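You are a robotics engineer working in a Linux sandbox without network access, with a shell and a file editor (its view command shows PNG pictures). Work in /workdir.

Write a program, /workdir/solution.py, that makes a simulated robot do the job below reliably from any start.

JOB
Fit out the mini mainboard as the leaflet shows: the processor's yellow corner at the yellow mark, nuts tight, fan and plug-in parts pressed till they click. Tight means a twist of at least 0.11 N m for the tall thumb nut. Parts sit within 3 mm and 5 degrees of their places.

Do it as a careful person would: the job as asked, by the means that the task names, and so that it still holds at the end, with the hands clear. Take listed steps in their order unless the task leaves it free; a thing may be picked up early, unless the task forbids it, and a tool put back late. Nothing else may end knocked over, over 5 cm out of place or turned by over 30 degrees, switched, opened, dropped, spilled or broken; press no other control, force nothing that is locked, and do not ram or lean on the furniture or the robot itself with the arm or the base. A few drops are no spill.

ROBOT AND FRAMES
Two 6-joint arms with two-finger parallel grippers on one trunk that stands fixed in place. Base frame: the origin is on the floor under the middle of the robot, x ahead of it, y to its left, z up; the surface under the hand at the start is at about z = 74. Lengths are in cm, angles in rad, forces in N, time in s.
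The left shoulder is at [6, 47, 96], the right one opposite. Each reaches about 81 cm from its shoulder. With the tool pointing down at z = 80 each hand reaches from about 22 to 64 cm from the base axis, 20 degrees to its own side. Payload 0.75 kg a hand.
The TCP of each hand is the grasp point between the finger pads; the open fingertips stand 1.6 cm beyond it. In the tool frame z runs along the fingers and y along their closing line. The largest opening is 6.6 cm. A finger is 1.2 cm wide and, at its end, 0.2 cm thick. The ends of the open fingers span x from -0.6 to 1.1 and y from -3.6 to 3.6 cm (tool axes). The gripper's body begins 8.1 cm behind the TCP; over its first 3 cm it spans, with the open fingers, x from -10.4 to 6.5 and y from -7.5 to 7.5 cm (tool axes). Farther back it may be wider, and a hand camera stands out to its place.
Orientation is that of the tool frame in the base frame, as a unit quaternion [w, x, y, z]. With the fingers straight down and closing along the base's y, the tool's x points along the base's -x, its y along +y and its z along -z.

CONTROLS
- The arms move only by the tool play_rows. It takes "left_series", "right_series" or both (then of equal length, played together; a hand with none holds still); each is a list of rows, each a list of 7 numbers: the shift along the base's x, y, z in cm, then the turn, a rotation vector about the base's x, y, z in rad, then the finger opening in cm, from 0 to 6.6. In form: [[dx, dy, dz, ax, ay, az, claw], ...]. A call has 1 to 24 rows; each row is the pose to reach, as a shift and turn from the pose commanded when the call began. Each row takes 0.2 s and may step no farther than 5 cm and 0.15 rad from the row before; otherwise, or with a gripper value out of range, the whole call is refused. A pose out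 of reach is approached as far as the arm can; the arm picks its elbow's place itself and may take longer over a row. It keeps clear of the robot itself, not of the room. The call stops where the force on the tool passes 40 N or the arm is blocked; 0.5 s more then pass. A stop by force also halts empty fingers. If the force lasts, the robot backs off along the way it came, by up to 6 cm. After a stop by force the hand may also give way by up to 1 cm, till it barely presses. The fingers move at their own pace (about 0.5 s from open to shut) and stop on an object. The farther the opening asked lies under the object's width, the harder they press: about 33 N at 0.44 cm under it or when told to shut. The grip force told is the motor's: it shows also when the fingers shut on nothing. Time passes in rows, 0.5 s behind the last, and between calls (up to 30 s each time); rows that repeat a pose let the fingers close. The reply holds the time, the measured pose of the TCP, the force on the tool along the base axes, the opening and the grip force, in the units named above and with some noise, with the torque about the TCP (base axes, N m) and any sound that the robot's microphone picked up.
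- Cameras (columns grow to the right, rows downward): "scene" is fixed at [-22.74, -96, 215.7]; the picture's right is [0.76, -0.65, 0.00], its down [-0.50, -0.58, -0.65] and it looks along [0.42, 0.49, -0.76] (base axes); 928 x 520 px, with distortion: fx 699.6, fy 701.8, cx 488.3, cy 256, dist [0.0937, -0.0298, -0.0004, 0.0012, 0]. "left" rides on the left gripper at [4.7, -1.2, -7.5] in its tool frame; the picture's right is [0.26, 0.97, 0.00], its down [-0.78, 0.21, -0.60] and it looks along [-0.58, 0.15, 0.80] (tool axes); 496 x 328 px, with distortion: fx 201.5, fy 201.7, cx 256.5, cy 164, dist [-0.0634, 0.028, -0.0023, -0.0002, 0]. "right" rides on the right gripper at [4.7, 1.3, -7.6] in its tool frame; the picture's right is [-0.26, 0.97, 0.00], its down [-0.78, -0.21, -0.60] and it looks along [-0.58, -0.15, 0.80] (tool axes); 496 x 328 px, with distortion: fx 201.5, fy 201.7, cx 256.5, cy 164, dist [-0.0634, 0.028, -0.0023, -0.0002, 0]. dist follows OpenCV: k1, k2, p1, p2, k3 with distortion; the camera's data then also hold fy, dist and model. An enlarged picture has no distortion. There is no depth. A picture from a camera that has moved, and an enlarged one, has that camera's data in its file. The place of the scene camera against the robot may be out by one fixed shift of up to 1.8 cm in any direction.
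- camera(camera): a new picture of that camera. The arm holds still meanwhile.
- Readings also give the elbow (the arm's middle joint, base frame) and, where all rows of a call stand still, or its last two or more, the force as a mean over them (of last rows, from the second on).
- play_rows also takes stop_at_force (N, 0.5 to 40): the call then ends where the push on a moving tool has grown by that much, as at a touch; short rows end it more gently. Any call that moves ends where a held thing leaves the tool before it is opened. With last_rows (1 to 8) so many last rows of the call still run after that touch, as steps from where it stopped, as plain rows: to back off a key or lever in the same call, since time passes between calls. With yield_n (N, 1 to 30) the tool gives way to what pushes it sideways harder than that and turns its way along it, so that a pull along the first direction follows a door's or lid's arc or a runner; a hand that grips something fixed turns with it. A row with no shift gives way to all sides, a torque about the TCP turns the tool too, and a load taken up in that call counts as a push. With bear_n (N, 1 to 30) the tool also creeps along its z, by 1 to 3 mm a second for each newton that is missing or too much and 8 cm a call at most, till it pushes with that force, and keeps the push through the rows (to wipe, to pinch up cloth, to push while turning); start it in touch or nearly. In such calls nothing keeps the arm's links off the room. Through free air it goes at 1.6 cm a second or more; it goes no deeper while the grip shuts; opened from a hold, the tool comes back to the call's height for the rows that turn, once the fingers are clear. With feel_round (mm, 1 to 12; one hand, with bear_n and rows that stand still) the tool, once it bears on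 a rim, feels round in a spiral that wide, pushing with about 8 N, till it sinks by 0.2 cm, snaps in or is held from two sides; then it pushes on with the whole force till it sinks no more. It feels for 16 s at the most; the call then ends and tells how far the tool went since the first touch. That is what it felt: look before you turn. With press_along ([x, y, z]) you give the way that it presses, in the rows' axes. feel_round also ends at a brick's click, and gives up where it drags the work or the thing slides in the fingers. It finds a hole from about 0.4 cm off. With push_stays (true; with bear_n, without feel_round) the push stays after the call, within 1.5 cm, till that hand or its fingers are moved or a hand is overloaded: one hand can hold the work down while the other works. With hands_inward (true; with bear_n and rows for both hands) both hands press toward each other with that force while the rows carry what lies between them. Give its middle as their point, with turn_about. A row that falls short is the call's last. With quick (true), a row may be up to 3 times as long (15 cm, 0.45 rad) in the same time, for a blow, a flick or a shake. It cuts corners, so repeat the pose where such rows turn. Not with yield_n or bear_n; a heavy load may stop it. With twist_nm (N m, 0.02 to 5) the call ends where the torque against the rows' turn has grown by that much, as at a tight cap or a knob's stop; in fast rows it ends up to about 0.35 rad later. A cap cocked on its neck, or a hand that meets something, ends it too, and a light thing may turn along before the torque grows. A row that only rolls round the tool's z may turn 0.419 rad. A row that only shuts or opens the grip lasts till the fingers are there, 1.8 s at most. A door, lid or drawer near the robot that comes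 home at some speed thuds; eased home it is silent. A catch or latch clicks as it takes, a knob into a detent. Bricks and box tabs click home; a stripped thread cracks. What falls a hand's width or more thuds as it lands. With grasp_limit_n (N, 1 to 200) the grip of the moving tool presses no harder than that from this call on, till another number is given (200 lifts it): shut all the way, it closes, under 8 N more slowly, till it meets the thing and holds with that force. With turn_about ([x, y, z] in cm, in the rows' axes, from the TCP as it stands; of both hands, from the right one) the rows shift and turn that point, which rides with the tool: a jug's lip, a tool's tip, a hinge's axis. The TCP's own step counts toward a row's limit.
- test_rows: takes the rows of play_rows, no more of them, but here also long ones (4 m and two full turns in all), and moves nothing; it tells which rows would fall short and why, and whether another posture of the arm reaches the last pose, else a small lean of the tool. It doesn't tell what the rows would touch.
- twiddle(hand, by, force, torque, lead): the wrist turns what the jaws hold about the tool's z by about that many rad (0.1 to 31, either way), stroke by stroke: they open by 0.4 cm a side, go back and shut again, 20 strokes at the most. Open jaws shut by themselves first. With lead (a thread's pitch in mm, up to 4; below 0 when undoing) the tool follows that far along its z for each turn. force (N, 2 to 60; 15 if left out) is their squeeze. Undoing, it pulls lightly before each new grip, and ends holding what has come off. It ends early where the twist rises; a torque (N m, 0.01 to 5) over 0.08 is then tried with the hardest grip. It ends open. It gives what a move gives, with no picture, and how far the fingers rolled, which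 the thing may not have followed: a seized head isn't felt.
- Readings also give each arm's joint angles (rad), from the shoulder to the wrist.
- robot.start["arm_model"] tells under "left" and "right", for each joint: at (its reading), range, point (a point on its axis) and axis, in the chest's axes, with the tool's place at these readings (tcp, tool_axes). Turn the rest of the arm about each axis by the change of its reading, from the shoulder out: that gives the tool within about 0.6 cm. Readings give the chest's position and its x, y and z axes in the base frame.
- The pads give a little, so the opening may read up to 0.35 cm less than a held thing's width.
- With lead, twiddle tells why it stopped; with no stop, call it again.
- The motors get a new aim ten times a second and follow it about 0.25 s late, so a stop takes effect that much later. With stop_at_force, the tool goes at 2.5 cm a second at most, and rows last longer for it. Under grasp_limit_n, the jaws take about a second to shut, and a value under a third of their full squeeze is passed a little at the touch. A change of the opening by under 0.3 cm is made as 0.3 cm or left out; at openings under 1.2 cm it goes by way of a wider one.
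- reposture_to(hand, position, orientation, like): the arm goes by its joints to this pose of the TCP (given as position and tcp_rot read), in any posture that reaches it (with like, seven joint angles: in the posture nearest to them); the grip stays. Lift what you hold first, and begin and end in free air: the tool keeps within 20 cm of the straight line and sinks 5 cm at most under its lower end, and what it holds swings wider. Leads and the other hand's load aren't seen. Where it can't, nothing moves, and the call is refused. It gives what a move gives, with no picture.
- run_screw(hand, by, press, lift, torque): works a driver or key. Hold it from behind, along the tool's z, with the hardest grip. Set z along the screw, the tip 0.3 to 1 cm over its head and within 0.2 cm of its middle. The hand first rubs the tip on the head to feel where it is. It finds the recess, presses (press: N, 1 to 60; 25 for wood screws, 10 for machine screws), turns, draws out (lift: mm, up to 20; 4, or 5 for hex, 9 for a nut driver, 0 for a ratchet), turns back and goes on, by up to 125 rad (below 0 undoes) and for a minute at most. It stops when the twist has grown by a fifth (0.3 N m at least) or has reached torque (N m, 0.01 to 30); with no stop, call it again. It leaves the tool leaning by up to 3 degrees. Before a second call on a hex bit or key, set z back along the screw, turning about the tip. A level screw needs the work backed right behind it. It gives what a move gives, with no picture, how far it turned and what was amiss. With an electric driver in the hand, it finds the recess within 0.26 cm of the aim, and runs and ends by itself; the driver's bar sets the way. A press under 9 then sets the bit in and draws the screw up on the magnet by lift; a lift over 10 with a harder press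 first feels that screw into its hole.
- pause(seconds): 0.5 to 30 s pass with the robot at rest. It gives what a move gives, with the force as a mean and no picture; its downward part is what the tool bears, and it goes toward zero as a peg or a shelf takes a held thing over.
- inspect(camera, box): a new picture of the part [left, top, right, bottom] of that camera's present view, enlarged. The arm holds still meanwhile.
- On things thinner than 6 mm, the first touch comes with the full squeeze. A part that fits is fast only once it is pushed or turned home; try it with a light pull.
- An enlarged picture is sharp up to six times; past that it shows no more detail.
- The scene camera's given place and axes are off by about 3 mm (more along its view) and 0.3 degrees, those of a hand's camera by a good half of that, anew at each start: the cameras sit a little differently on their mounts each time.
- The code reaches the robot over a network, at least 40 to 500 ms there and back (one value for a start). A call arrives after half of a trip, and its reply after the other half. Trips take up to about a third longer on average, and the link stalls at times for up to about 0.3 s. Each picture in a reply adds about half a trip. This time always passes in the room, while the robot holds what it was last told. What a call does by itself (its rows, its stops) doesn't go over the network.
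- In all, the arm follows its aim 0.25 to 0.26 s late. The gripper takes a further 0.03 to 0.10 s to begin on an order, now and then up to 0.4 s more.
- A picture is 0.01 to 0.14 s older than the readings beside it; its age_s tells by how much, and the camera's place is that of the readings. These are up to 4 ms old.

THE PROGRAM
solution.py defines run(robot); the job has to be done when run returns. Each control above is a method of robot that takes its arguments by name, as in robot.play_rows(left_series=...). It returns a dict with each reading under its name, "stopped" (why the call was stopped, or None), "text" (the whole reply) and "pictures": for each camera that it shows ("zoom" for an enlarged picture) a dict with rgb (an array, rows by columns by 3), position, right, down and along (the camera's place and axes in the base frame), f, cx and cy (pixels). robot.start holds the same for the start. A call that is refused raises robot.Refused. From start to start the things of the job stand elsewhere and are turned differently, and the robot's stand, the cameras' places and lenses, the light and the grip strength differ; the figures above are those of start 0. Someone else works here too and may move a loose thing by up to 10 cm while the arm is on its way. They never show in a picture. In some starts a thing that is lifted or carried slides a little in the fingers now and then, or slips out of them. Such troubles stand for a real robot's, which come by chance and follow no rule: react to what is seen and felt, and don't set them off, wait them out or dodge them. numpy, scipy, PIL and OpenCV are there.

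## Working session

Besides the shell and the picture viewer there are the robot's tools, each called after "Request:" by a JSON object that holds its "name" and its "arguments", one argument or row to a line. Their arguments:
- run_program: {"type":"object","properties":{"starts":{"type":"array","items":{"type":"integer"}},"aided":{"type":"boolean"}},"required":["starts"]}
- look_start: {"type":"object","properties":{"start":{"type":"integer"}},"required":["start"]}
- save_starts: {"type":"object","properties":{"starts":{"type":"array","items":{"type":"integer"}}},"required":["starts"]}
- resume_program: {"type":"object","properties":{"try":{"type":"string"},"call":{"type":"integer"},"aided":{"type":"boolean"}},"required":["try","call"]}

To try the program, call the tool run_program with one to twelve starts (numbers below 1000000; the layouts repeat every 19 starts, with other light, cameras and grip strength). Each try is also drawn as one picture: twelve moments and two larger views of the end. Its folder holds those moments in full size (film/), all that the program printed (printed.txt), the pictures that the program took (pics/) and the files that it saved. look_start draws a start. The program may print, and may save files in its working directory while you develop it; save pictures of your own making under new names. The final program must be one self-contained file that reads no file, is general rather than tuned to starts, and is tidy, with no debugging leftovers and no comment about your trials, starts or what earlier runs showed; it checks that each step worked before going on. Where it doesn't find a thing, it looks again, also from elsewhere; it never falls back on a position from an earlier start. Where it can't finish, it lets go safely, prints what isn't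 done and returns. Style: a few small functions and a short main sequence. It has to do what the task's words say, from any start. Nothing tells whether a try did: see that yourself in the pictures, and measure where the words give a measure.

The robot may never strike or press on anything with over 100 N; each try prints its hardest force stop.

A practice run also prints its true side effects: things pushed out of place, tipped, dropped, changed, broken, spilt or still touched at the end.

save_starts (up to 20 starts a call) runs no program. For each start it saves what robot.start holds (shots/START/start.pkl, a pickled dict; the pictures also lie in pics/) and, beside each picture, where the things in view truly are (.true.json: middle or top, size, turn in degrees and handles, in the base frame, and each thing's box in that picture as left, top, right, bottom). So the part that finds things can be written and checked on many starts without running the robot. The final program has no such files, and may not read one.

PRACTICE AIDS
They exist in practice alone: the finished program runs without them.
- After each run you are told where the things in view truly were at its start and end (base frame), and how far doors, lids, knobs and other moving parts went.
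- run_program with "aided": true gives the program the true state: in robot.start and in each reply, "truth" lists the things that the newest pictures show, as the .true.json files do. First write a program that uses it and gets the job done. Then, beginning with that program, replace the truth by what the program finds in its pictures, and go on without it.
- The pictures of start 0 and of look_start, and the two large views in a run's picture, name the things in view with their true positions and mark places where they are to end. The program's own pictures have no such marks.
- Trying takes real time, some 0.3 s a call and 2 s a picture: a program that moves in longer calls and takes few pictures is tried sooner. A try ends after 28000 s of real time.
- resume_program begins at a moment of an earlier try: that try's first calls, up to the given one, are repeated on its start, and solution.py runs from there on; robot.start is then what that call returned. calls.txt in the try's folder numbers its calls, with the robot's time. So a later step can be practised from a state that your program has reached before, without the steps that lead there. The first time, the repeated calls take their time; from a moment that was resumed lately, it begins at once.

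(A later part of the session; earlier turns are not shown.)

```bash
cd /workdir; ls; wc -c src/*
```

```text
__pycache__
build.py
core.py
dev.py
devkit.py
devrun.py
dv.py
e1.py
e10.py
e11.py
e12.py
e13.py
e14.py
e15.py
e16.py
e17.py
e18.py
e19.py
e2.py
e20.py
e21.py
e22.py
e23.py
e3.py
e4.py
e5.py
e6.py
e7.py
e8.py
e9.py
ecal.py
ed.py
ekit.py
kin.py
lg.sh
mb.py
mf.py
mk.py
mk2.py
mk3.py
ml.py
mp.py
mt.py
mv.py
p1.py
p2.py
p3.py
p4.py
pics
ps.py
runs
rv.py
sf.py
shots
solution.py
src
src_049
src_old
st.py
start0
sv.py
t1.py
t10.py
t11.py
t12.py
t13.py
t2.py
t3.py
t30.py
t31.py
t32.py
t33.py
t34.py
t35.py
t36.py
t37.py
t38.py
t39.py
t4.py
t40.py
t41.py
t5.py
t50.py
t51.py
t52.py
t53.py
t54.py
t55.py
t56.py
t57.py
t58.py
t6.py
t60.py
t61.py
t62.py
t7.py
t8.py
t9.py
tmp
tools_m.py
vis.py
 4307 src/1_geometry.py
10082 src/2_vision.py
 5869 src/3_shapes.py
 8165 src/4_hand.py
11989 src/5_find.py
 5162 src/6_calibrate.py
 3992 src/7_world.py
10549 src/8_plan.py
 7674 src/9_moves.py
 9450 src/9b_seat.py
 3349 src/9c_main.py
80588 total
```

```bash
cd /workdir; cat src/1_* src/2_* src/3_* src/4_*
```

```text
"""Fits out the mini mainboard: finds the parts with the hand cameras, seats them in the leaflet's order and checks each."""
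from collections import namedtuple

import cv2
import numpy as np
from scipy.optimize import least_squares
from scipy.spatial import ConvexHull
from scipy.spatial.transform import Rotation

X, Y, Z = np.eye(3)
CHANCE = np.random.default_rng(0)


class Setback(Exception):
    """A step went wrong, and may be tried again after a new look."""


def unit(v):
    return v / (np.linalg.norm(v, axis=-1, keepdims=True) + 1e-12)


def pose(at=(0, 0, 0), turn=(0, 0, 0)):
    T = np.eye(4)
    T[:3, 3] = at
    T[:3, :3] = turn if np.ndim(turn) == 2 else Rotation.from_rotvec(turn).as_matrix()
    return T


def inv(T):
    return pose(-T[:3, 3] @ T[:3, :3], T[:3, :3].T)


def apply(T, points):
    return points @ T[:3, :3].T + T[:3, 3]


def offset(A, B):
    """Shift and turn that lead from pose A to pose B, in A's axes."""
    D = inv(A) @ B
    return np.r_[D[:3, 3], Rotation.from_matrix(D[:3, :3]).as_rotvec()]


def nudged(T, d):
    return T @ pose(d[:3], d[3:6])


def shifted(T, by):
    return pose(by) @ T


def angle(A, B):
    """The angle between orientations, one or many."""
    return np.arccos(np.clip(((A[..., :3, :3] * B[..., :3, :3]).sum((-1, -2)) - 1) / 2, -1, 1))


def levelled(T, height):
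    return pose([*T[:2, 3], height], Z * np.arctan2(T[1, 0], T[0, 0]))


def spin(axis, by):
    K, by = np.cross(np.eye(3), axis), np.asarray(by)[..., None, None]
    return np.eye(3) + np.sin(by) * K + (1 - np.cos(by)) * (K @ K)


def turns(count, fold=1):
    return np.array([pose(turn=Z * 2 * np.pi / fold * k / count) for k in range(count)])


def spread_about(T, pivot, shift, turn):
    """The doubt about pose T, if it may be shifted along and turned about the axes of `pivot`."""
    A = inv(T) @ pivot
    R = A[:3, :3]
    return np.block([[R * shift, np.cross(A[:3, 3], R.T).T * turn], [R * 0, R * turn]])


def corners(solids, T=np.eye(4)):
    return apply(T, np.vstack([solid.corners for solid in solids]))


def middle(solids, T=np.eye(4)):
    points = corners(solids)
    return apply(T, (points.min(0) + points.max(0)) / 2)


def cloud(solids, grow=0.):
    """Points all through the box that holds a thing."""
    points = corners(solids)
    return grid(*np.linspace(points.min(0) - grow, points.max(0) + grow, 7).T).reshape(-1, 3)


def around(point, reach):
    return point + reach * np.array([X, Y, -X, -Y])


def grid(*axes):
    return np.stack(np.meshgrid(*axes, indexing='ij'), -1)


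class Solid:
    """A convex body. Its colour is relative to the bench; None marks one that only hides things."""

    def __init__(self, corners, colour=None, sides=None):
        self.corners = np.array(corners, float)
        self.colour, self.sides = colour, sides
        hull = ConvexHull(self.corners)
        self.planes = np.unique(hull.equations.round(6), axis=0)
        edges = [(*np.delete(tri, k), i, j) for i, tri in enumerate(hull.simplices)
                 for k, j in enumerate(hull.neighbors[i])
                 if j > i and hull.equations[i, :3] @ hull.equations[j, :3] < 0.9999]
        a, b, i, j = np.array(edges).T
        self.ends = np.sort([a, b], axis=0).T
        self.faces = np.stack([hull.equations[i, :3], hull.equations[j, :3]], 1)
        self.middle = self.corners.mean(0)
        self.radius = np.linalg.norm(self.corners - self.middle, axis=1).max()


def prism(outline, z0, z1, *colours):
    return Solid([(x, y, z) for z in (z0, z1) for x, y in outline], *colours)


def box(x, y, half_x, half_y, z0, z1, *colours, cut=0):
    corner = [(half_x, half_y - cut), (half_x - cut, half_y)][:2 if cut else 1]
    return prism([(x + i * a, y + j * b) for a, b in corner for i in (-1, 1) for j in (-1, 1)], z0, z1, *colours)


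def drum(x, y, radius, z0, z1, *colours, n=20):
    a = np.arange(n) * 2 * np.pi / n
    r = radius * 2 / (1 + np.cos(np.pi / n))
    return prism(np.c_[x + r * np.cos(a), y + r * np.sin(a)], z0, z1, *colours)


def rim(x, y, half_x, half_y, wall, z0, z1, *colours):
    return [box(x + s * (half_x + wall / 2), y, wall / 2, half_y + wall, z0, z1, *colours) for s in (-1, 1)] + \
           [box(x, y + s * (half_y + wall / 2), half_x + wall, wall / 2, z0, z1, *colours) for s in (-1, 1)]


class View:
    """An undistorted picture with the pose of its camera."""

    def __init__(self, picture, T, white=(150, 150, 150)):
        self.rgb = picture['rgb'].astype(np.float32) / np.float32(white)
        self.glare = picture['rgb'].min(2) > 238
        self.f, self.centre = picture['f'], np.array([picture['cx'], picture['cy']]) - 0.5
        self.size = np.array(self.rgb.shape[1::-1])
        self.T, self.place, self.covers = T, tuple(np.rint(T[:3, 3])), []

    def project(self, points):
        p = apply(inv(self.T), points)
        return p[..., :2] / np.maximum(p[..., 2:], 0.01) * self.f + self.centre

    def rays(self, pixels):
        return unit(np.c_[(pixels - self.centre) / self.f, np.ones(len(pixels))]) @ self.T[:3, :3].T

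    def inside(self, pixels, margin=0):
        return ((pixels >= margin) & (pixels <= self.size - 1 - margin)).all(-1)

    def shows(self, points):
        return self.inside(self.project(points), 2)

    def sharpness(self, points):
        """Pixels per cm at each point, and none where it is out of view or behind a finger."""
        pixels, distance = self.project(points), np.linalg.norm(points - self.T[:3, 3], axis=1)
        shown = self.inside(pixels, 8)
        return self.f / distance * (shown & (trace(self, pixels, self.covers)[0] > distance) if shown.any() else shown)

    def colours(self, pixels):
        return cv2.remap(self.rgb, pixels.astype(np.float32), None, cv2.INTER_LINEAR, borderMode=cv2.BORDER_REPLICATE)


def trace(view, pixels, scene):
    """Distance, expected colour (nan if unknown) and surface normal along the pixels' rays."""
    rays = view.rays(pixels)
    far = np.full(len(rays), np.inf)
    colour, normal = np.full((len(rays), 3), np.nan), np.zeros((len(rays), 3))
    for solids, T in scene:
        eye, ways = apply(inv(T), view.T[:3, 3]), rays @ T[:3, :3]
        for solid in solids:
            to = solid.middle - eye
            near = np.flatnonzero((ways @ to) ** 2 > to @ to - solid.radius ** 2)
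            if not len(near):
                continue
            slope = ways[near] @ solid.planes[:, :3].T
            t = -(solid.planes[:, :3] @ eye + solid.planes[:, 3]) / (slope + 1e-12)
            entry = np.where(slope < 0, t, -np.inf)
            face, first = entry.argmax(1), entry.max(1)
            hit = (first > 0) & (first < np.where(slope < 0, np.inf, t).min(1)) & (first < far[near])
            near, faces = near[hit], solid.planes[face[hit], :3] @ T[:3, :3].T
            far[near], normal[near] = first[hit], faces
            colour[near] = shade(solid, faces)
    return far, colour, normal


def shade(solid, normals):
    if solid.colour is None:
        return np.nan
    top = np.clip(normals[:, 2:], 0, 1)
    side = 0.7 * np.array(solid.colour) if solid.sides is None else np.array(solid.sides)
    return np.where(top > 0.95, solid.colour, top * solid.colour + (1 - top) * side)


def outline(view, solids, T, scene):
    """Points on the visible edges of a thing, their normals in the picture and the colours on both sides."""
    eye = apply(inv(T), view.T[:3, 3])
    rows = []
    for k, solid in enumerate(solids):
        a, b = solid.corners[solid.ends.T]
        facing = np.einsum('eij,ej->ei', solid.faces, eye - a) > 0
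        sharp = (solid.faces[:, 0] * solid.faces[:, 1]).sum(1) < 0.6
        shown = np.flatnonzero((facing[:, 0] != facing[:, 1]) | facing.all(1) & sharp)
        step = 4 * np.linalg.norm(eye - solid.middle) / view.f
        count = np.ceil(np.linalg.norm(b - a, axis=1)[shown] / step).astype(int)
        edge = np.repeat(shown, count)
        part = np.concatenate([(np.arange(n) + 0.5) / n for n in count] + [[]])[:, None]
        rows.append(np.c_[a[edge] + part * (b - a)[edge], unit(b - a)[edge], edge * 0 + k, solid.ends[edge], part])
    rows = np.vstack(rows)
    rows = rows[view.inside(view.project(apply(T, rows[:, :3])), 4)]
    points = apply(T, rows[:, :3])
    pixels = view.project(points)
    along = unit(view.project(apply(T, rows[:, :3] + 0.01 * rows[:, 3:6])) - pixels)
    across = along[:, ::-1] * (1, -1)
    probes = pixels + np.array([-0.1, 0.1, -1.5, 1.5])[:, None, None] * across
    far, colour, normal = trace(view, probes.reshape(-1, 2), [(solids, T), *scene, *view.covers])
    far, colour, normal = far.reshape(4, -1), colour.reshape(4, -1, 3), normal.reshape(4, -1, 3)
    depth = np.linalg.norm(points - view.T[:3, 3], axis=1)
    seen = np.abs(far[:2] - depth).min(0) < 0.03
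    seen &= far[:2].min(0) > depth - 0.03
    clean = (np.abs(colour[:2] - colour[2:]).max((0, 2)) < 0.08)
    keep = seen & clean & (np.linalg.norm(colour[3] - colour[2], axis=1) > 0.1)
    return rows[keep], pixels[keep], across[keep], colour[2][keep], colour[3][keep]


def edge_scores(view, pixels, across, before, after, reach):
    """How well the picture matches each expected colour step, at shifts of -reach..reach pixels."""
    shifts = np.arange(-reach - 3, reach + 3.1, 0.5)
    lines = pixels[:, None] + shifts[:, None] * across[:, None]
    aside = across[:, None, ::-1] * (1, -1)
    line = sum(view.colours(lines + s * aside) for s in (-1.2, 0, 1.2)) / 3
    step = (after - before)[:, None]
    size = np.linalg.norm(step, axis=2)
    slope = ((line[:, 8:-4] - line[:, 4:-8]) * step).sum(2) / size
    miss = mismatch(line[:, 1:-11], before[:, None]) + mismatch(line[:, 11:-1], after[:, None])
    strength = np.maximum(slope, 0) / (0.3 * size + 0.05)
    return strength / (1 + strength) * 2 / (1 + miss) * view.inside(lines[:, 6:-6], 2), slope


def mismatch(seen, expected):
    """Squared colour distance that forgives brightness more than hue."""
    d = np.log((seen + 0.15) / (expected + 0.15))
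    light = d.mean(-1)
    return (light / 0.55) ** 2 + (((d - light[..., None]) / 0.35) ** 2).sum(-1)


def motion(view, T, points, across):
    """Pixels across each edge per unit of the thing's own shift and turn."""
    here = view.project(apply(T, points))
    return np.stack([((view.project(apply(nudged(T, d), points)) - here) * across).sum(1)
                     for d in np.eye(6) * 1e-4], 1) * 1e4


def peaks(score, slope, reach):
    """Sub-pixel places of the edges along each line, with their scores."""
    left, mid, right = slope[:, :-2], slope[:, 1:-1], slope[:, 2:]
    top = (mid > left) & (mid >= right)
    place = np.arange(-reach + 0.5, reach, 0.5) + 0.25 * (right - left) / np.where(top, 2 * mid - left - right, 1)
    return np.where(top, place, 0), np.where(top, score[:, 1:-1], 0)


def scale(view, T, rows):
    """Pixels per cm at the edge points."""
    return view.f / np.linalg.norm(apply(T, rows[:, :3]) - view.T[:3, 3], axis=1)


def reliance(view, T, rows, across):
    """Weights of edge points. Those on one side of one solid share their error, so they share one vote."""
    group = rows[:, 6].astype(int) * 4 + np.rint(np.arctan2(*across.T) * 4 / np.pi).astype(int) % 4
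    return 2 / (np.bincount(group)[group] + 12) / (.4 ** 2 + (.012 * scale(view, T, rows)) ** 2)


def fit(solids, start, spread, views, scene=(), rounds=4):
    """Fits a thing's pose to its edges. `spread` (6 x n) spans the doubt about `start`, in its own axes.

    Gives the pose and the share of its edges that were found."""
    spread = np.diag(spread) if np.ndim(spread) == 1 else spread
    n = spread.shape[1]
    state, share = np.zeros(n), 0
    for turn in range(rounds):
        T = nudged(start, spread @ state)
        edges = [(view, *outline(view, solids or view.shape, T, scene)) for view in views]
        edges = [e for e in edges if len(e[1])]
        if sum(len(e[1]) for e in edges) < 12:
            return T, 0
        J = np.vstack([motion(view, T, rows[:, :3], across) for view, rows, _, across, *_ in edges]) @ spread
        trust = np.concatenate([reliance(view, T, rows, across) for view, rows, _, across, *_ in edges])
        slack = np.concatenate([np.maximum(.02 * scale(view, T, rows), 1) for view, rows, *_ in edges])[:, None]
        width = 0.35 ** turn
        reach = int(np.clip(3 * width * np.percentile(np.linalg.norm(J, axis=1), 80), 2 + 2 * slack.max(), 60))
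        score, slope = map(np.vstack, zip(*[edge_scores(e[0], *e[2:], reach) for e in edges]))
        move = search(score, J, trust, state, width, reach) if turn < rounds - 1 else np.zeros(n)
        place, worth = peaks(score, slope, reach)
        for tolerance in (3, 2, 1.5, 1.5, 1.2, 1.2):
            miss = place - (J @ move)[:, None]
            weight = worth / (1 + (miss / tolerance / slack) ** 2) ** 2
            best = np.arange(len(J)), weight.argmax(1)
            weight, miss = weight[best] * trust, miss[best]
            move += np.linalg.solve(J.T @ (J * weight[:, None]) + np.eye(n), J.T @ (weight * miss) - state - move)
        state = state + move
        share = np.average((np.abs(miss) < 1.5 * slack[:, 0]) & (worth[best] > 0.25), weights=trust)
    return nudged(start, spread @ state), share


def search(score, J, trust, state, width, reach):
    """The move that lays most edge points on matching steps, by ever narrower random sampling."""
    chance = np.random.default_rng(0)
    some = chance.choice(len(J), 300, p=trust / trust.sum())
    score, J = score[some], J[some]
    score = cv2.dilate(score.astype(np.float32), np.ones((1, 3)))
    moves = chance.normal(size=(1500, len(state))) * width
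    moves[0] = 0
    for blur in (reach / 6, reach / 12, reach / 24, 0.3):
        soft = cv2.GaussianBlur(score, (0, 1), 2 * max(blur, 0.3), borderType=cv2.BORDER_CONSTANT)
        columns = np.clip(np.rint((moves @ J.T + reach) * 2).astype(int), 0, score.shape[1] - 1)
        worth = soft[np.arange(len(J)), columns].mean(1)
        worth *= 1 - 0.008 * ((state + moves) ** 2).sum(1)
        elite = moves[np.argsort(-worth)[:30]]
        sharpness = J.T @ J / len(J) / max(blur, 0.5) ** 2 + np.eye(len(state)) * 4 / width ** 2
        jumps = chance.normal(size=(900, len(state))) @ np.linalg.cholesky(np.linalg.inv(sharpness)).T
        moves = np.vstack([elite, np.repeat(elite, 30, 0) + jumps])
    return elite[0]
TABLE = 74.0
GREEN, WHITE, DARK, BLACK = (.41, .6, .47), (1.42, 1.39, 1.37), (.44, .45, .46), (.2, .2, .2)
YELLOW, METAL, DULL = (1.5, 1.35, .6), (1.15, 1.13, 1.1), (.62, .62, .62)
WOOD, DARK_WOOD = ((1.2, .93, .63), (.62, .47, .33)), ((.92, .72, .5), (.6, .43, .27))
PURPLE = (.66, .5, .9), (.38, .29, .52)
CORNERS = [(-1, -1), (-1, 1), (1, 1), (1, -1)]
SOCKET = np.array([-2.2, 1.2])
STUDS = [SOCKET + 3.75 * np.array(corner) for corner in CORNERS]
SLOTS, PEGS = (5., 7.3), (-7.2, -2.4, 2.4, 7.2)


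def mark(x, y, leg, z):
    return prism([(x, y), (x + leg, y), (x, y + leg)], z, z + .005, YELLOW)


def board_shape():
    z, mirror, plastic = 1.36, (.22, .37, .29), (.33, .33, .34)
    shape = [box(0, 0, 9.29, 9.29, 0, .57, DARK, (.28, .28, .28), cut=.3), box(0, 0, 8.48, 8.48, 1.15, z, GREEN, cut=.1),
             mark(-5.3, -1.15, .92, z), box(5.9, -7.75, 1.5, .45, z, 2.43, WHITE, DULL),
             box(*SOCKET, 1.92, 1.92, z, 1.5, WHITE), box(*SOCKET, 1.745, 1.745, z, 1.505, (1.05, .88, .42)),
             *rim(*SOCKET, 1.92, 1.92, .2, z, 1.69, WHITE, (.75, .75, .75)),
             box(2.6, -6.2, 1.54, 1.54, z, 1.745, WHITE, DULL), box(-7.2, 1.2, 1.04, 1.64, z, 1.74, plastic, BLACK),
             box(-3.6, -6.2, 4.23, 1.33, z, 1.75, plastic, BLACK)]
    for x in SLOTS:
        shape += [box(x, .8, .34, 6.7, z, 2.01, (.3, .3, .3), (.13, .13, .13))]
        shape += [box(x, .8 + end, .335, .245, z, 2.24, WHITE, DULL) for end in (-6.945, 6.945)]
    for x, half, top in (-6.6, .79, 2.72), (-4.5, .74, 2.82), (-2.4, .79, 2.02), (-.21, .73, 2.82), (1.99, .58, 2.32):
        shape += [box(x, 7.65, half, .84, z, top, METAL, mirror)]
    shape += [drum(-4.39 + .8 * k, 5.79, .27, z, 2.16, METAL, mirror, n=10) for k in range(6)]
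    shape += [drum(8 * i, 8 * j, .24, z, 1.54, METAL, n=10) for i, j in CORNERS]
    return shape + [drum(*stud, .2, z, 3.88, METAL, DULL, n=10) for stud in STUDS]


def cooler_shape():
    shape = [box(0, 0, 2.7, 2.58, .46, .8, DULL, DULL), box(0, 0, 1.5, 1.5, 0, .46)]
    shape += [box(x, 0, .07, 2.58, .8, 2.79, METAL, (.55, .55, .55)) for x in np.linspace(-2.63, 2.63, 14)]
    for i, j in CORNERS:
        x, y = (i + j) / 2, (i - j) / 2
        shape += [box(2.65 * x, 2.65 * y, .09 + 1.3 * abs(y), .09 + 1.3 * abs(x), 2.4, 3.02, METAL, DULL),
                  drum(3.75 * i, 3.75 * j, .69, .46, .62, METAL, DULL),
                  drum(3.75 * i, 3.75 * j, .25, .62, .625, (.4, .4, .4), n=12),
                  prism([(i * (a + s), j * (a - s)) for a in (2, 3.45) for s in (-.34, .34)], .46, .619, METAL, DULL)]
    return shape


def finger_shape(width, grow=0, colour=(.18, .18, .18)):
    """Both fingers in the tool frame; `grow` thickens them."""
    rings = [[(i * (half + grow), y + width / 2, z + grow) for i in (-1, 1) for y in (inner - grow, outer + grow)]
             for z, half, inner, outer in FINGER_LEVELS]
    return [Solid(apply(FINGERS, np.vstack(part) * (1, side, 1)), shade, shade)
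            for part, shade in ((rings[:2], colour), (rings[1:], None)) for side in (-1, 1)]


def hidden(solids, grow):
    """The same solids, a little larger, to stand for a thing whose pose isn't sure."""
    return [Solid(s.corners + grow * np.sign(s.corners - s.middle)) for s in solids]


FINGERS, TIP = pose((.27, 0, .2), Y * .063), 1.44
FINGER_LEVELS = np.array([(TIP, .5, 0, .18), (-3.7, 1.9, .48, 2.45), (-4.5, 2.7, .72, 2.64), (-5.25, 2.75, .72, 2.64),
                          (-7.4, 1.8, .95, 2.6)])  # height, half width, inner face, outer face
GRIPPER = [box(5.25, 0, 1.3, 3, -9.2, -6.8), box(0, 0, 2.6, 7.5, -10.5, -8.1), box(-4, 0, 6.5, 5, -14, -10.5),
           box(0, 0, 3.5, 4, -24, -10.5)]
BENCH = ([box(0, 0, 300, 300, -2, -.5, (1, 1, 1))], pose(Z * TABLE))
TABLE_DEPTH, TABLE_HALF = 49.2, 49.2
BOARD = board_shape()
SHAPES = {
    'processor': [box(0, 0, 1.88, 1.88, 0, .135, (.38, .63, .46)),
                  box(0, 0, 1.58, 1.58, .135, .58, (1.3, 1.28, 1.25), (.45, .6, .5), cut=.11), mark(-1.425, -1.425, 1.275, .58)],
    'heat sink': [box(0, 0, 1.3, 1.3, 0, .5, (.7, .5, .15), (.5, .38, .14))]
    + [box(x, 0, .06, 1.3, .5, 1.69, (1.15, .9, .33), (.5, .35, .1)) for x in np.linspace(-1.24, 1.24, 9)],
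    'drive': [box(0, 0, 3.99, 1.09, 0, .35, (.18, .28, .23)), box(0, 0, 3.76, 1.1, .35, .7, (.1, .2, .48), (.2, .3, .55))]
    + [box(0, y, 3.76, .06, .7, 1.2, (.38, .55, .96), (.15, .27, .55)) for y in np.linspace(-1.04, 1.04, 7)],
    'radio': [box(0, 0, .8, 1.4, 0, .62, *PURPLE), box(0, 0, .67, 1.085, .62, 1.21, *PURPLE),
              box(0, 0, .495, .795, 1.25, 1.255, (1.28,) * 3)],
    'spacer': [drum(0, 0, .615, 0, 1.2, (1.42, .87, .48), (.8, .45, .25)),
               drum(0, 0, .24, -.005, 1.205, (.48, .2, .08), (.48, .2, .08), n=12)],
    'cooler': cooler_shape(),
    'nut': [drum(0, 0, .54, 0, 2.1, (.27, .27, .29), BLACK), drum(0, 0, .985, 2.1, 3.3, (.33, .34, .38), BLACK)],
    'fan': [box(0, 0, 2.5, 2.5, 0, 1.2, (.38, .38, .39), (.25, .25, .26), cut=.25), drum(0, 0, 2.3, 1.2, 1.205),
            drum(0, 0, .85, 1.2, 1.21, (1.25, 1.25, 1.25))]
    + [drum(2.065 * i, 2.065 * j, .155, 1.2, 1.205, (.09, .09, .09), n=10) for i, j in CORNERS],
    'memory': [Solid([(i * x, j * y, z) for x, y, z in ((.34, 6.35, .68), (.34, 6.35, 3.1), (.2, 6.15, 3.3)) for i, j in CORNERS],
                     (1., .3, .35), (.52, .14, .15)), box(0, 0, .07, 6.65, 0, .68, (1., .8, .4))],
    'board': BOARD,
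    'leaflet': [Solid([(x, y, z) for y in (-20.9, 20.9) for x, z in ((0, 0), (15.2, 26.4), (18.6, 0))], WHITE, WHITE)],
    'memory rack': [box(0, 0, 3.24, 5.7, 0, .55, *DARK_WOOD)]
    + [box(2.1 * i, 4.45 * j, .6, .9, .55, 1.2, *DARK_WOOD) for i, j in CORNERS],
    'peg rack': [box(0, 0, 1.42, 8.83, 0, .74, *WOOD)] + [drum(0, y, .18, .74, 1.85, *WOOD, n=8) for y in PEGS],
    'stand': [box(0, 0, 2.5, 2.5, 0, .5, *WOOD), box(0, 0, 1.6, 1.6, .5, 1.39)],
}
SHOULDERS = {'left': np.array([6, 47, 96.]), 'right': np.array([6, -47, 96.])}
UPPER_ARM, FOREARM, WRIST = np.array([5.955, 0, 30]), 30, 19.98
STIFFNESS = np.array([200, 200, 235, 45, 105, 25])  # N m / rad
OPEN = 6.6


def forward(side, q):
    """Tool poses for one or many sets of six joint angles."""
    R = spin(Z, q[..., 0]) @ spin(Y, q[..., 1])
    elbow = SHOULDERS[side] + R @ UPPER_ARM
    R = R @ spin(Y, q[..., 2] - np.pi / 2)
    T = np.zeros(q.shape[:-1] + (4, 4)) + np.eye(4)
    T[..., :3, :3] = R @ spin(X, q[..., 3]) @ spin(Y, q[..., 4]) @ spin(X, q[..., 5]) @ spin(Y, np.pi / 2)
    T[..., :3, 3] = elbow + FOREARM * R[..., 0] + WRIST * T[..., :3, 2]
    return T


def inverse(side, T):
    """Joint angles for one or many tool poses."""
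    x, y, z = (T[..., :3, 3] - WRIST * T[..., :3, 2] - SHOULDERS[side]).T
    out, upper, crook = np.hypot(x, y), np.linalg.norm(UPPER_ARM), np.arctan2(UPPER_ARM[0], UPPER_ARM[2])
    bend = np.arccos(np.clip((out ** 2 + z ** 2 - upper ** 2 - FOREARM ** 2) / (2 * upper * FOREARM), -1, 1))
    swing = np.arctan2(y, x)
    lift = np.arctan2(out, z) - np.arctan2(FOREARM * np.sin(bend), upper + FOREARM * np.cos(bend)) - crook
    M = spin(Y, np.pi / 2 - lift - bend - crook) @ spin(Z, -swing) @ T[..., :3, :3] @ spin(Y, -np.pi / 2)
    return np.stack([swing, lift, bend + crook, np.arctan2(M[..., 1, 0], -M[..., 2, 0]),
                     np.arccos(np.clip(M[..., 0, 0], -1, 1)), np.arctan2(M[..., 0, 1], M[..., 0, 2])], -1)


def lag(q, way):
    """How far the soft joints rest behind their command, after moving in the given directions."""
    load, lean = np.sin(q[1] + .196), np.cos(q[1] + q[2] + q[4] - np.pi / 2)
    return (way * np.array([5, 6.3 + 10.4 * load, 8, 3, 1.7, 5]) - (0, 7.1 + 19.6 * load, 10, 0, 6 * lean, 0)) / 1000


def upright(at, yaw=0., lean=0.):
    """A tool pose that points down and leans towards the direction `yaw`."""
    return pose(at, spin(Z, yaw) @ spin(Y, np.pi - lean))


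def camera_pose(picture):
    axes = np.array([picture['right'], picture['down'], picture['along']]).T
    return pose(picture['position'], Rotation.from_matrix(axes).as_matrix())


class Hand:
    """One arm with its gripper and camera. Poses are true ones; `offsets` leads from the motors' readings to them."""

    def __init__(self, robot, side):
        self.robot, self.side, self.sign = robot, side, np.sign(SHOULDERS[side][1])
        self.offsets, self.trim, self.white = np.zeros(6), np.zeros(6), np.full(3, 150.)
        self.opening, self.held, self.heard = OPEN, None, False
        self.note(robot.start)
        self.lens = robot.start['pictures'][side]
        self.given_mount = self.mount = inv(self.read) @ camera_pose(self.lens)
        self.aim, self.wanted = self.read, self.q
        self.home = upright([27, 38 * self.sign, 102], 0, .2)

    def note(self, reply):
        w, x, y, z = reply[self.side + '_tcp_rot']
        self.read = pose(reply[self.side + '_position'], Rotation.from_quat([x, y, z, w]).as_matrix())
        self.q, self.width, self.reply = inverse(self.side, self.read), reply[self.side + '_width'], reply
        self.heard |= any('heard' in line and ('snap' in line or 'click' in line) for line in reply['text'].split('\n'))

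    def true(self, q):
        return forward(self.side, q + self.offsets)

    def joints(self, T):
        return inverse(self.side, T) - self.offsets

    def bearing(self, point):
        return np.arctan2(*(point - SHOULDERS[self.side])[1::-1])

    @property
    def pose(self):
        return self.true(self.q)

    def send(self, aims, quick=False):
        """Commands the poses one after the other, with rows between them where they lie too far apart."""
        steps = []
        for old, new in zip([self.aim, *aims], aims):
            d = offset(old, new)
            n = int(max(np.linalg.norm(d[:3]) / 4.7, np.linalg.norm(d[3:]) / (.4 if quick else .145))) + 1
            steps += [nudged(old, d * k / n) for k in range(1, n + 1)]
        for first in range(0, len(steps), 24):
            rows = [[*(T[:3, 3] - self.aim[:3, 3]), *Rotation.from_matrix(T[:3, :3] @ self.aim[:3, :3].T).as_rotvec(),
                     self.opening] for T in steps[first:first + 24]]
            self.note(self.robot.play_rows(**{self.side + '_series': np.round(rows, 5).tolist()}, quick=quick))
            self.aim = steps[first:first + 24][-1]
            if self.reply['stopped']:
                self.aim, self.wanted = self.read, self.q
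                raise Setback(f"the {self.side} arm was stopped: {self.reply['stopped']}")

    def play(self, path, quick=False):
        """Follows joint angles, one set a row, and makes up for the joints' lag."""
        behind, self.wanted = [self.q, self.q, *path], path[-1]
        self.send([forward(self.side, q + self.trim + lag(q, np.clip((q - old) / .003, -1, 1)))
                   for q, old in zip(path, behind)], quick)

    def go(self, T, step=2.):
        """Moves the tool along a straight line."""
        start = self.true(self.wanted)
        d = offset(start, T)
        n = int(max(np.linalg.norm(d[:3]) / step, np.linalg.norm(d[3:]) / .09)) + 1
        self.play([self.joints(nudged(start, d * k / n)) for k in range(1, n + 1)])

    def settle(self, T, tolerance):
        """Comes down on a pose, again if need be, till the sticking joints rest there. Gives the remaining miss."""
        for again in range(5):
            if again:
                self.trim = np.clip(self.trim + .5 * (self.wanted - self.q), -.025, .025)
                self.go(shifted(T, .8 * Z))
            self.go(T, .5)
            miss = self.pose[:3, 3] - T[:3, 3]
            if np.abs(miss).max() < tolerance:
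                break
        return miss

    def push(self, force):
        """Commands the joints just so far past their rest that the tool presses with this force."""
        levers = (self.true(self.q + np.eye(6) * 1e-5) - self.pose)[:, :3, 3] * 1e3
        aim = forward(self.side, self.q + lag(self.q, 0) + levers @ force / STIFFNESS)
        self.send([nudged(self.aim, offset(self.aim, aim) / 2), aim, aim])
        self.wanted = self.q

    def swing(self, T):
        """Lets the robot move the arm by its joints; afterwards the commanded pose is known exactly."""
        q = self.joints(T)
        aim = forward(self.side, q + lag(q, np.sign(q - self.q)))
        x, y, z, w = Rotation.from_matrix(aim[:3, :3]).as_quat()
        like = np.insert(q * ((-1, 1, 1, -1, 1, -1) if self.side == 'left' else 1), 2, 0)
        self.note(self.robot.reposture_to(hand=self.side, position=aim[:3, 3].tolist(), orientation=[w, x, y, z],
                                          like=like.tolist()))
        self.aim, self.wanted = aim, q

    def grip(self, opening):
        if min(opening, OPEN) != self.opening:
            self.opening = float(min(opening, OPEN))
            self.send([self.aim] * 3)

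    def look(self, points):
        """A view from the hand's camera, enlarged to frame the given points."""
        size = np.array(self.lens['rgb'].shape[1::-1])
        p = apply(inv(self.pose @ self.mount), points)
        p = np.clip(p[:, :2] / np.maximum(p[:, 2:], .1), -1.3, 1.3)
        square = (p ** 2).sum(1, keepdims=True)
        p = p * (1 + self.lens['dist'][0] * square + self.lens['dist'][1] * square ** 2)
        p = p * self.lens['f'] + (self.lens['cx'], self.lens['cy'])
        span = np.clip((np.ptp(p, axis=0) / size).max() * 1.1, 1 / 6, 1)
        return self.snap(np.clip((p.min(0) + p.max(0)) / 2 / size - span / 2, 0, 1 - span), span)

    def snap(self, corner=(0, 0), span=1.):
        """A view of a part of the camera's field, given in fractions of it."""
        size = np.array(self.lens['rgb'].shape[1::-1])
        frame = [int(v) for v in (*size * corner, *size * np.add(corner, span))]
        picture = self.robot.inspect(camera=self.side, box=frame)['pictures']['zoom']
        self.q = inverse(self.side, camera_pose(picture) @ inv(self.given_mount))
        view = View(picture, self.pose @ self.mount, self.white)
        view.covers = [(finger_shape(self.width, .08, None), self.pose)]
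        return view
```

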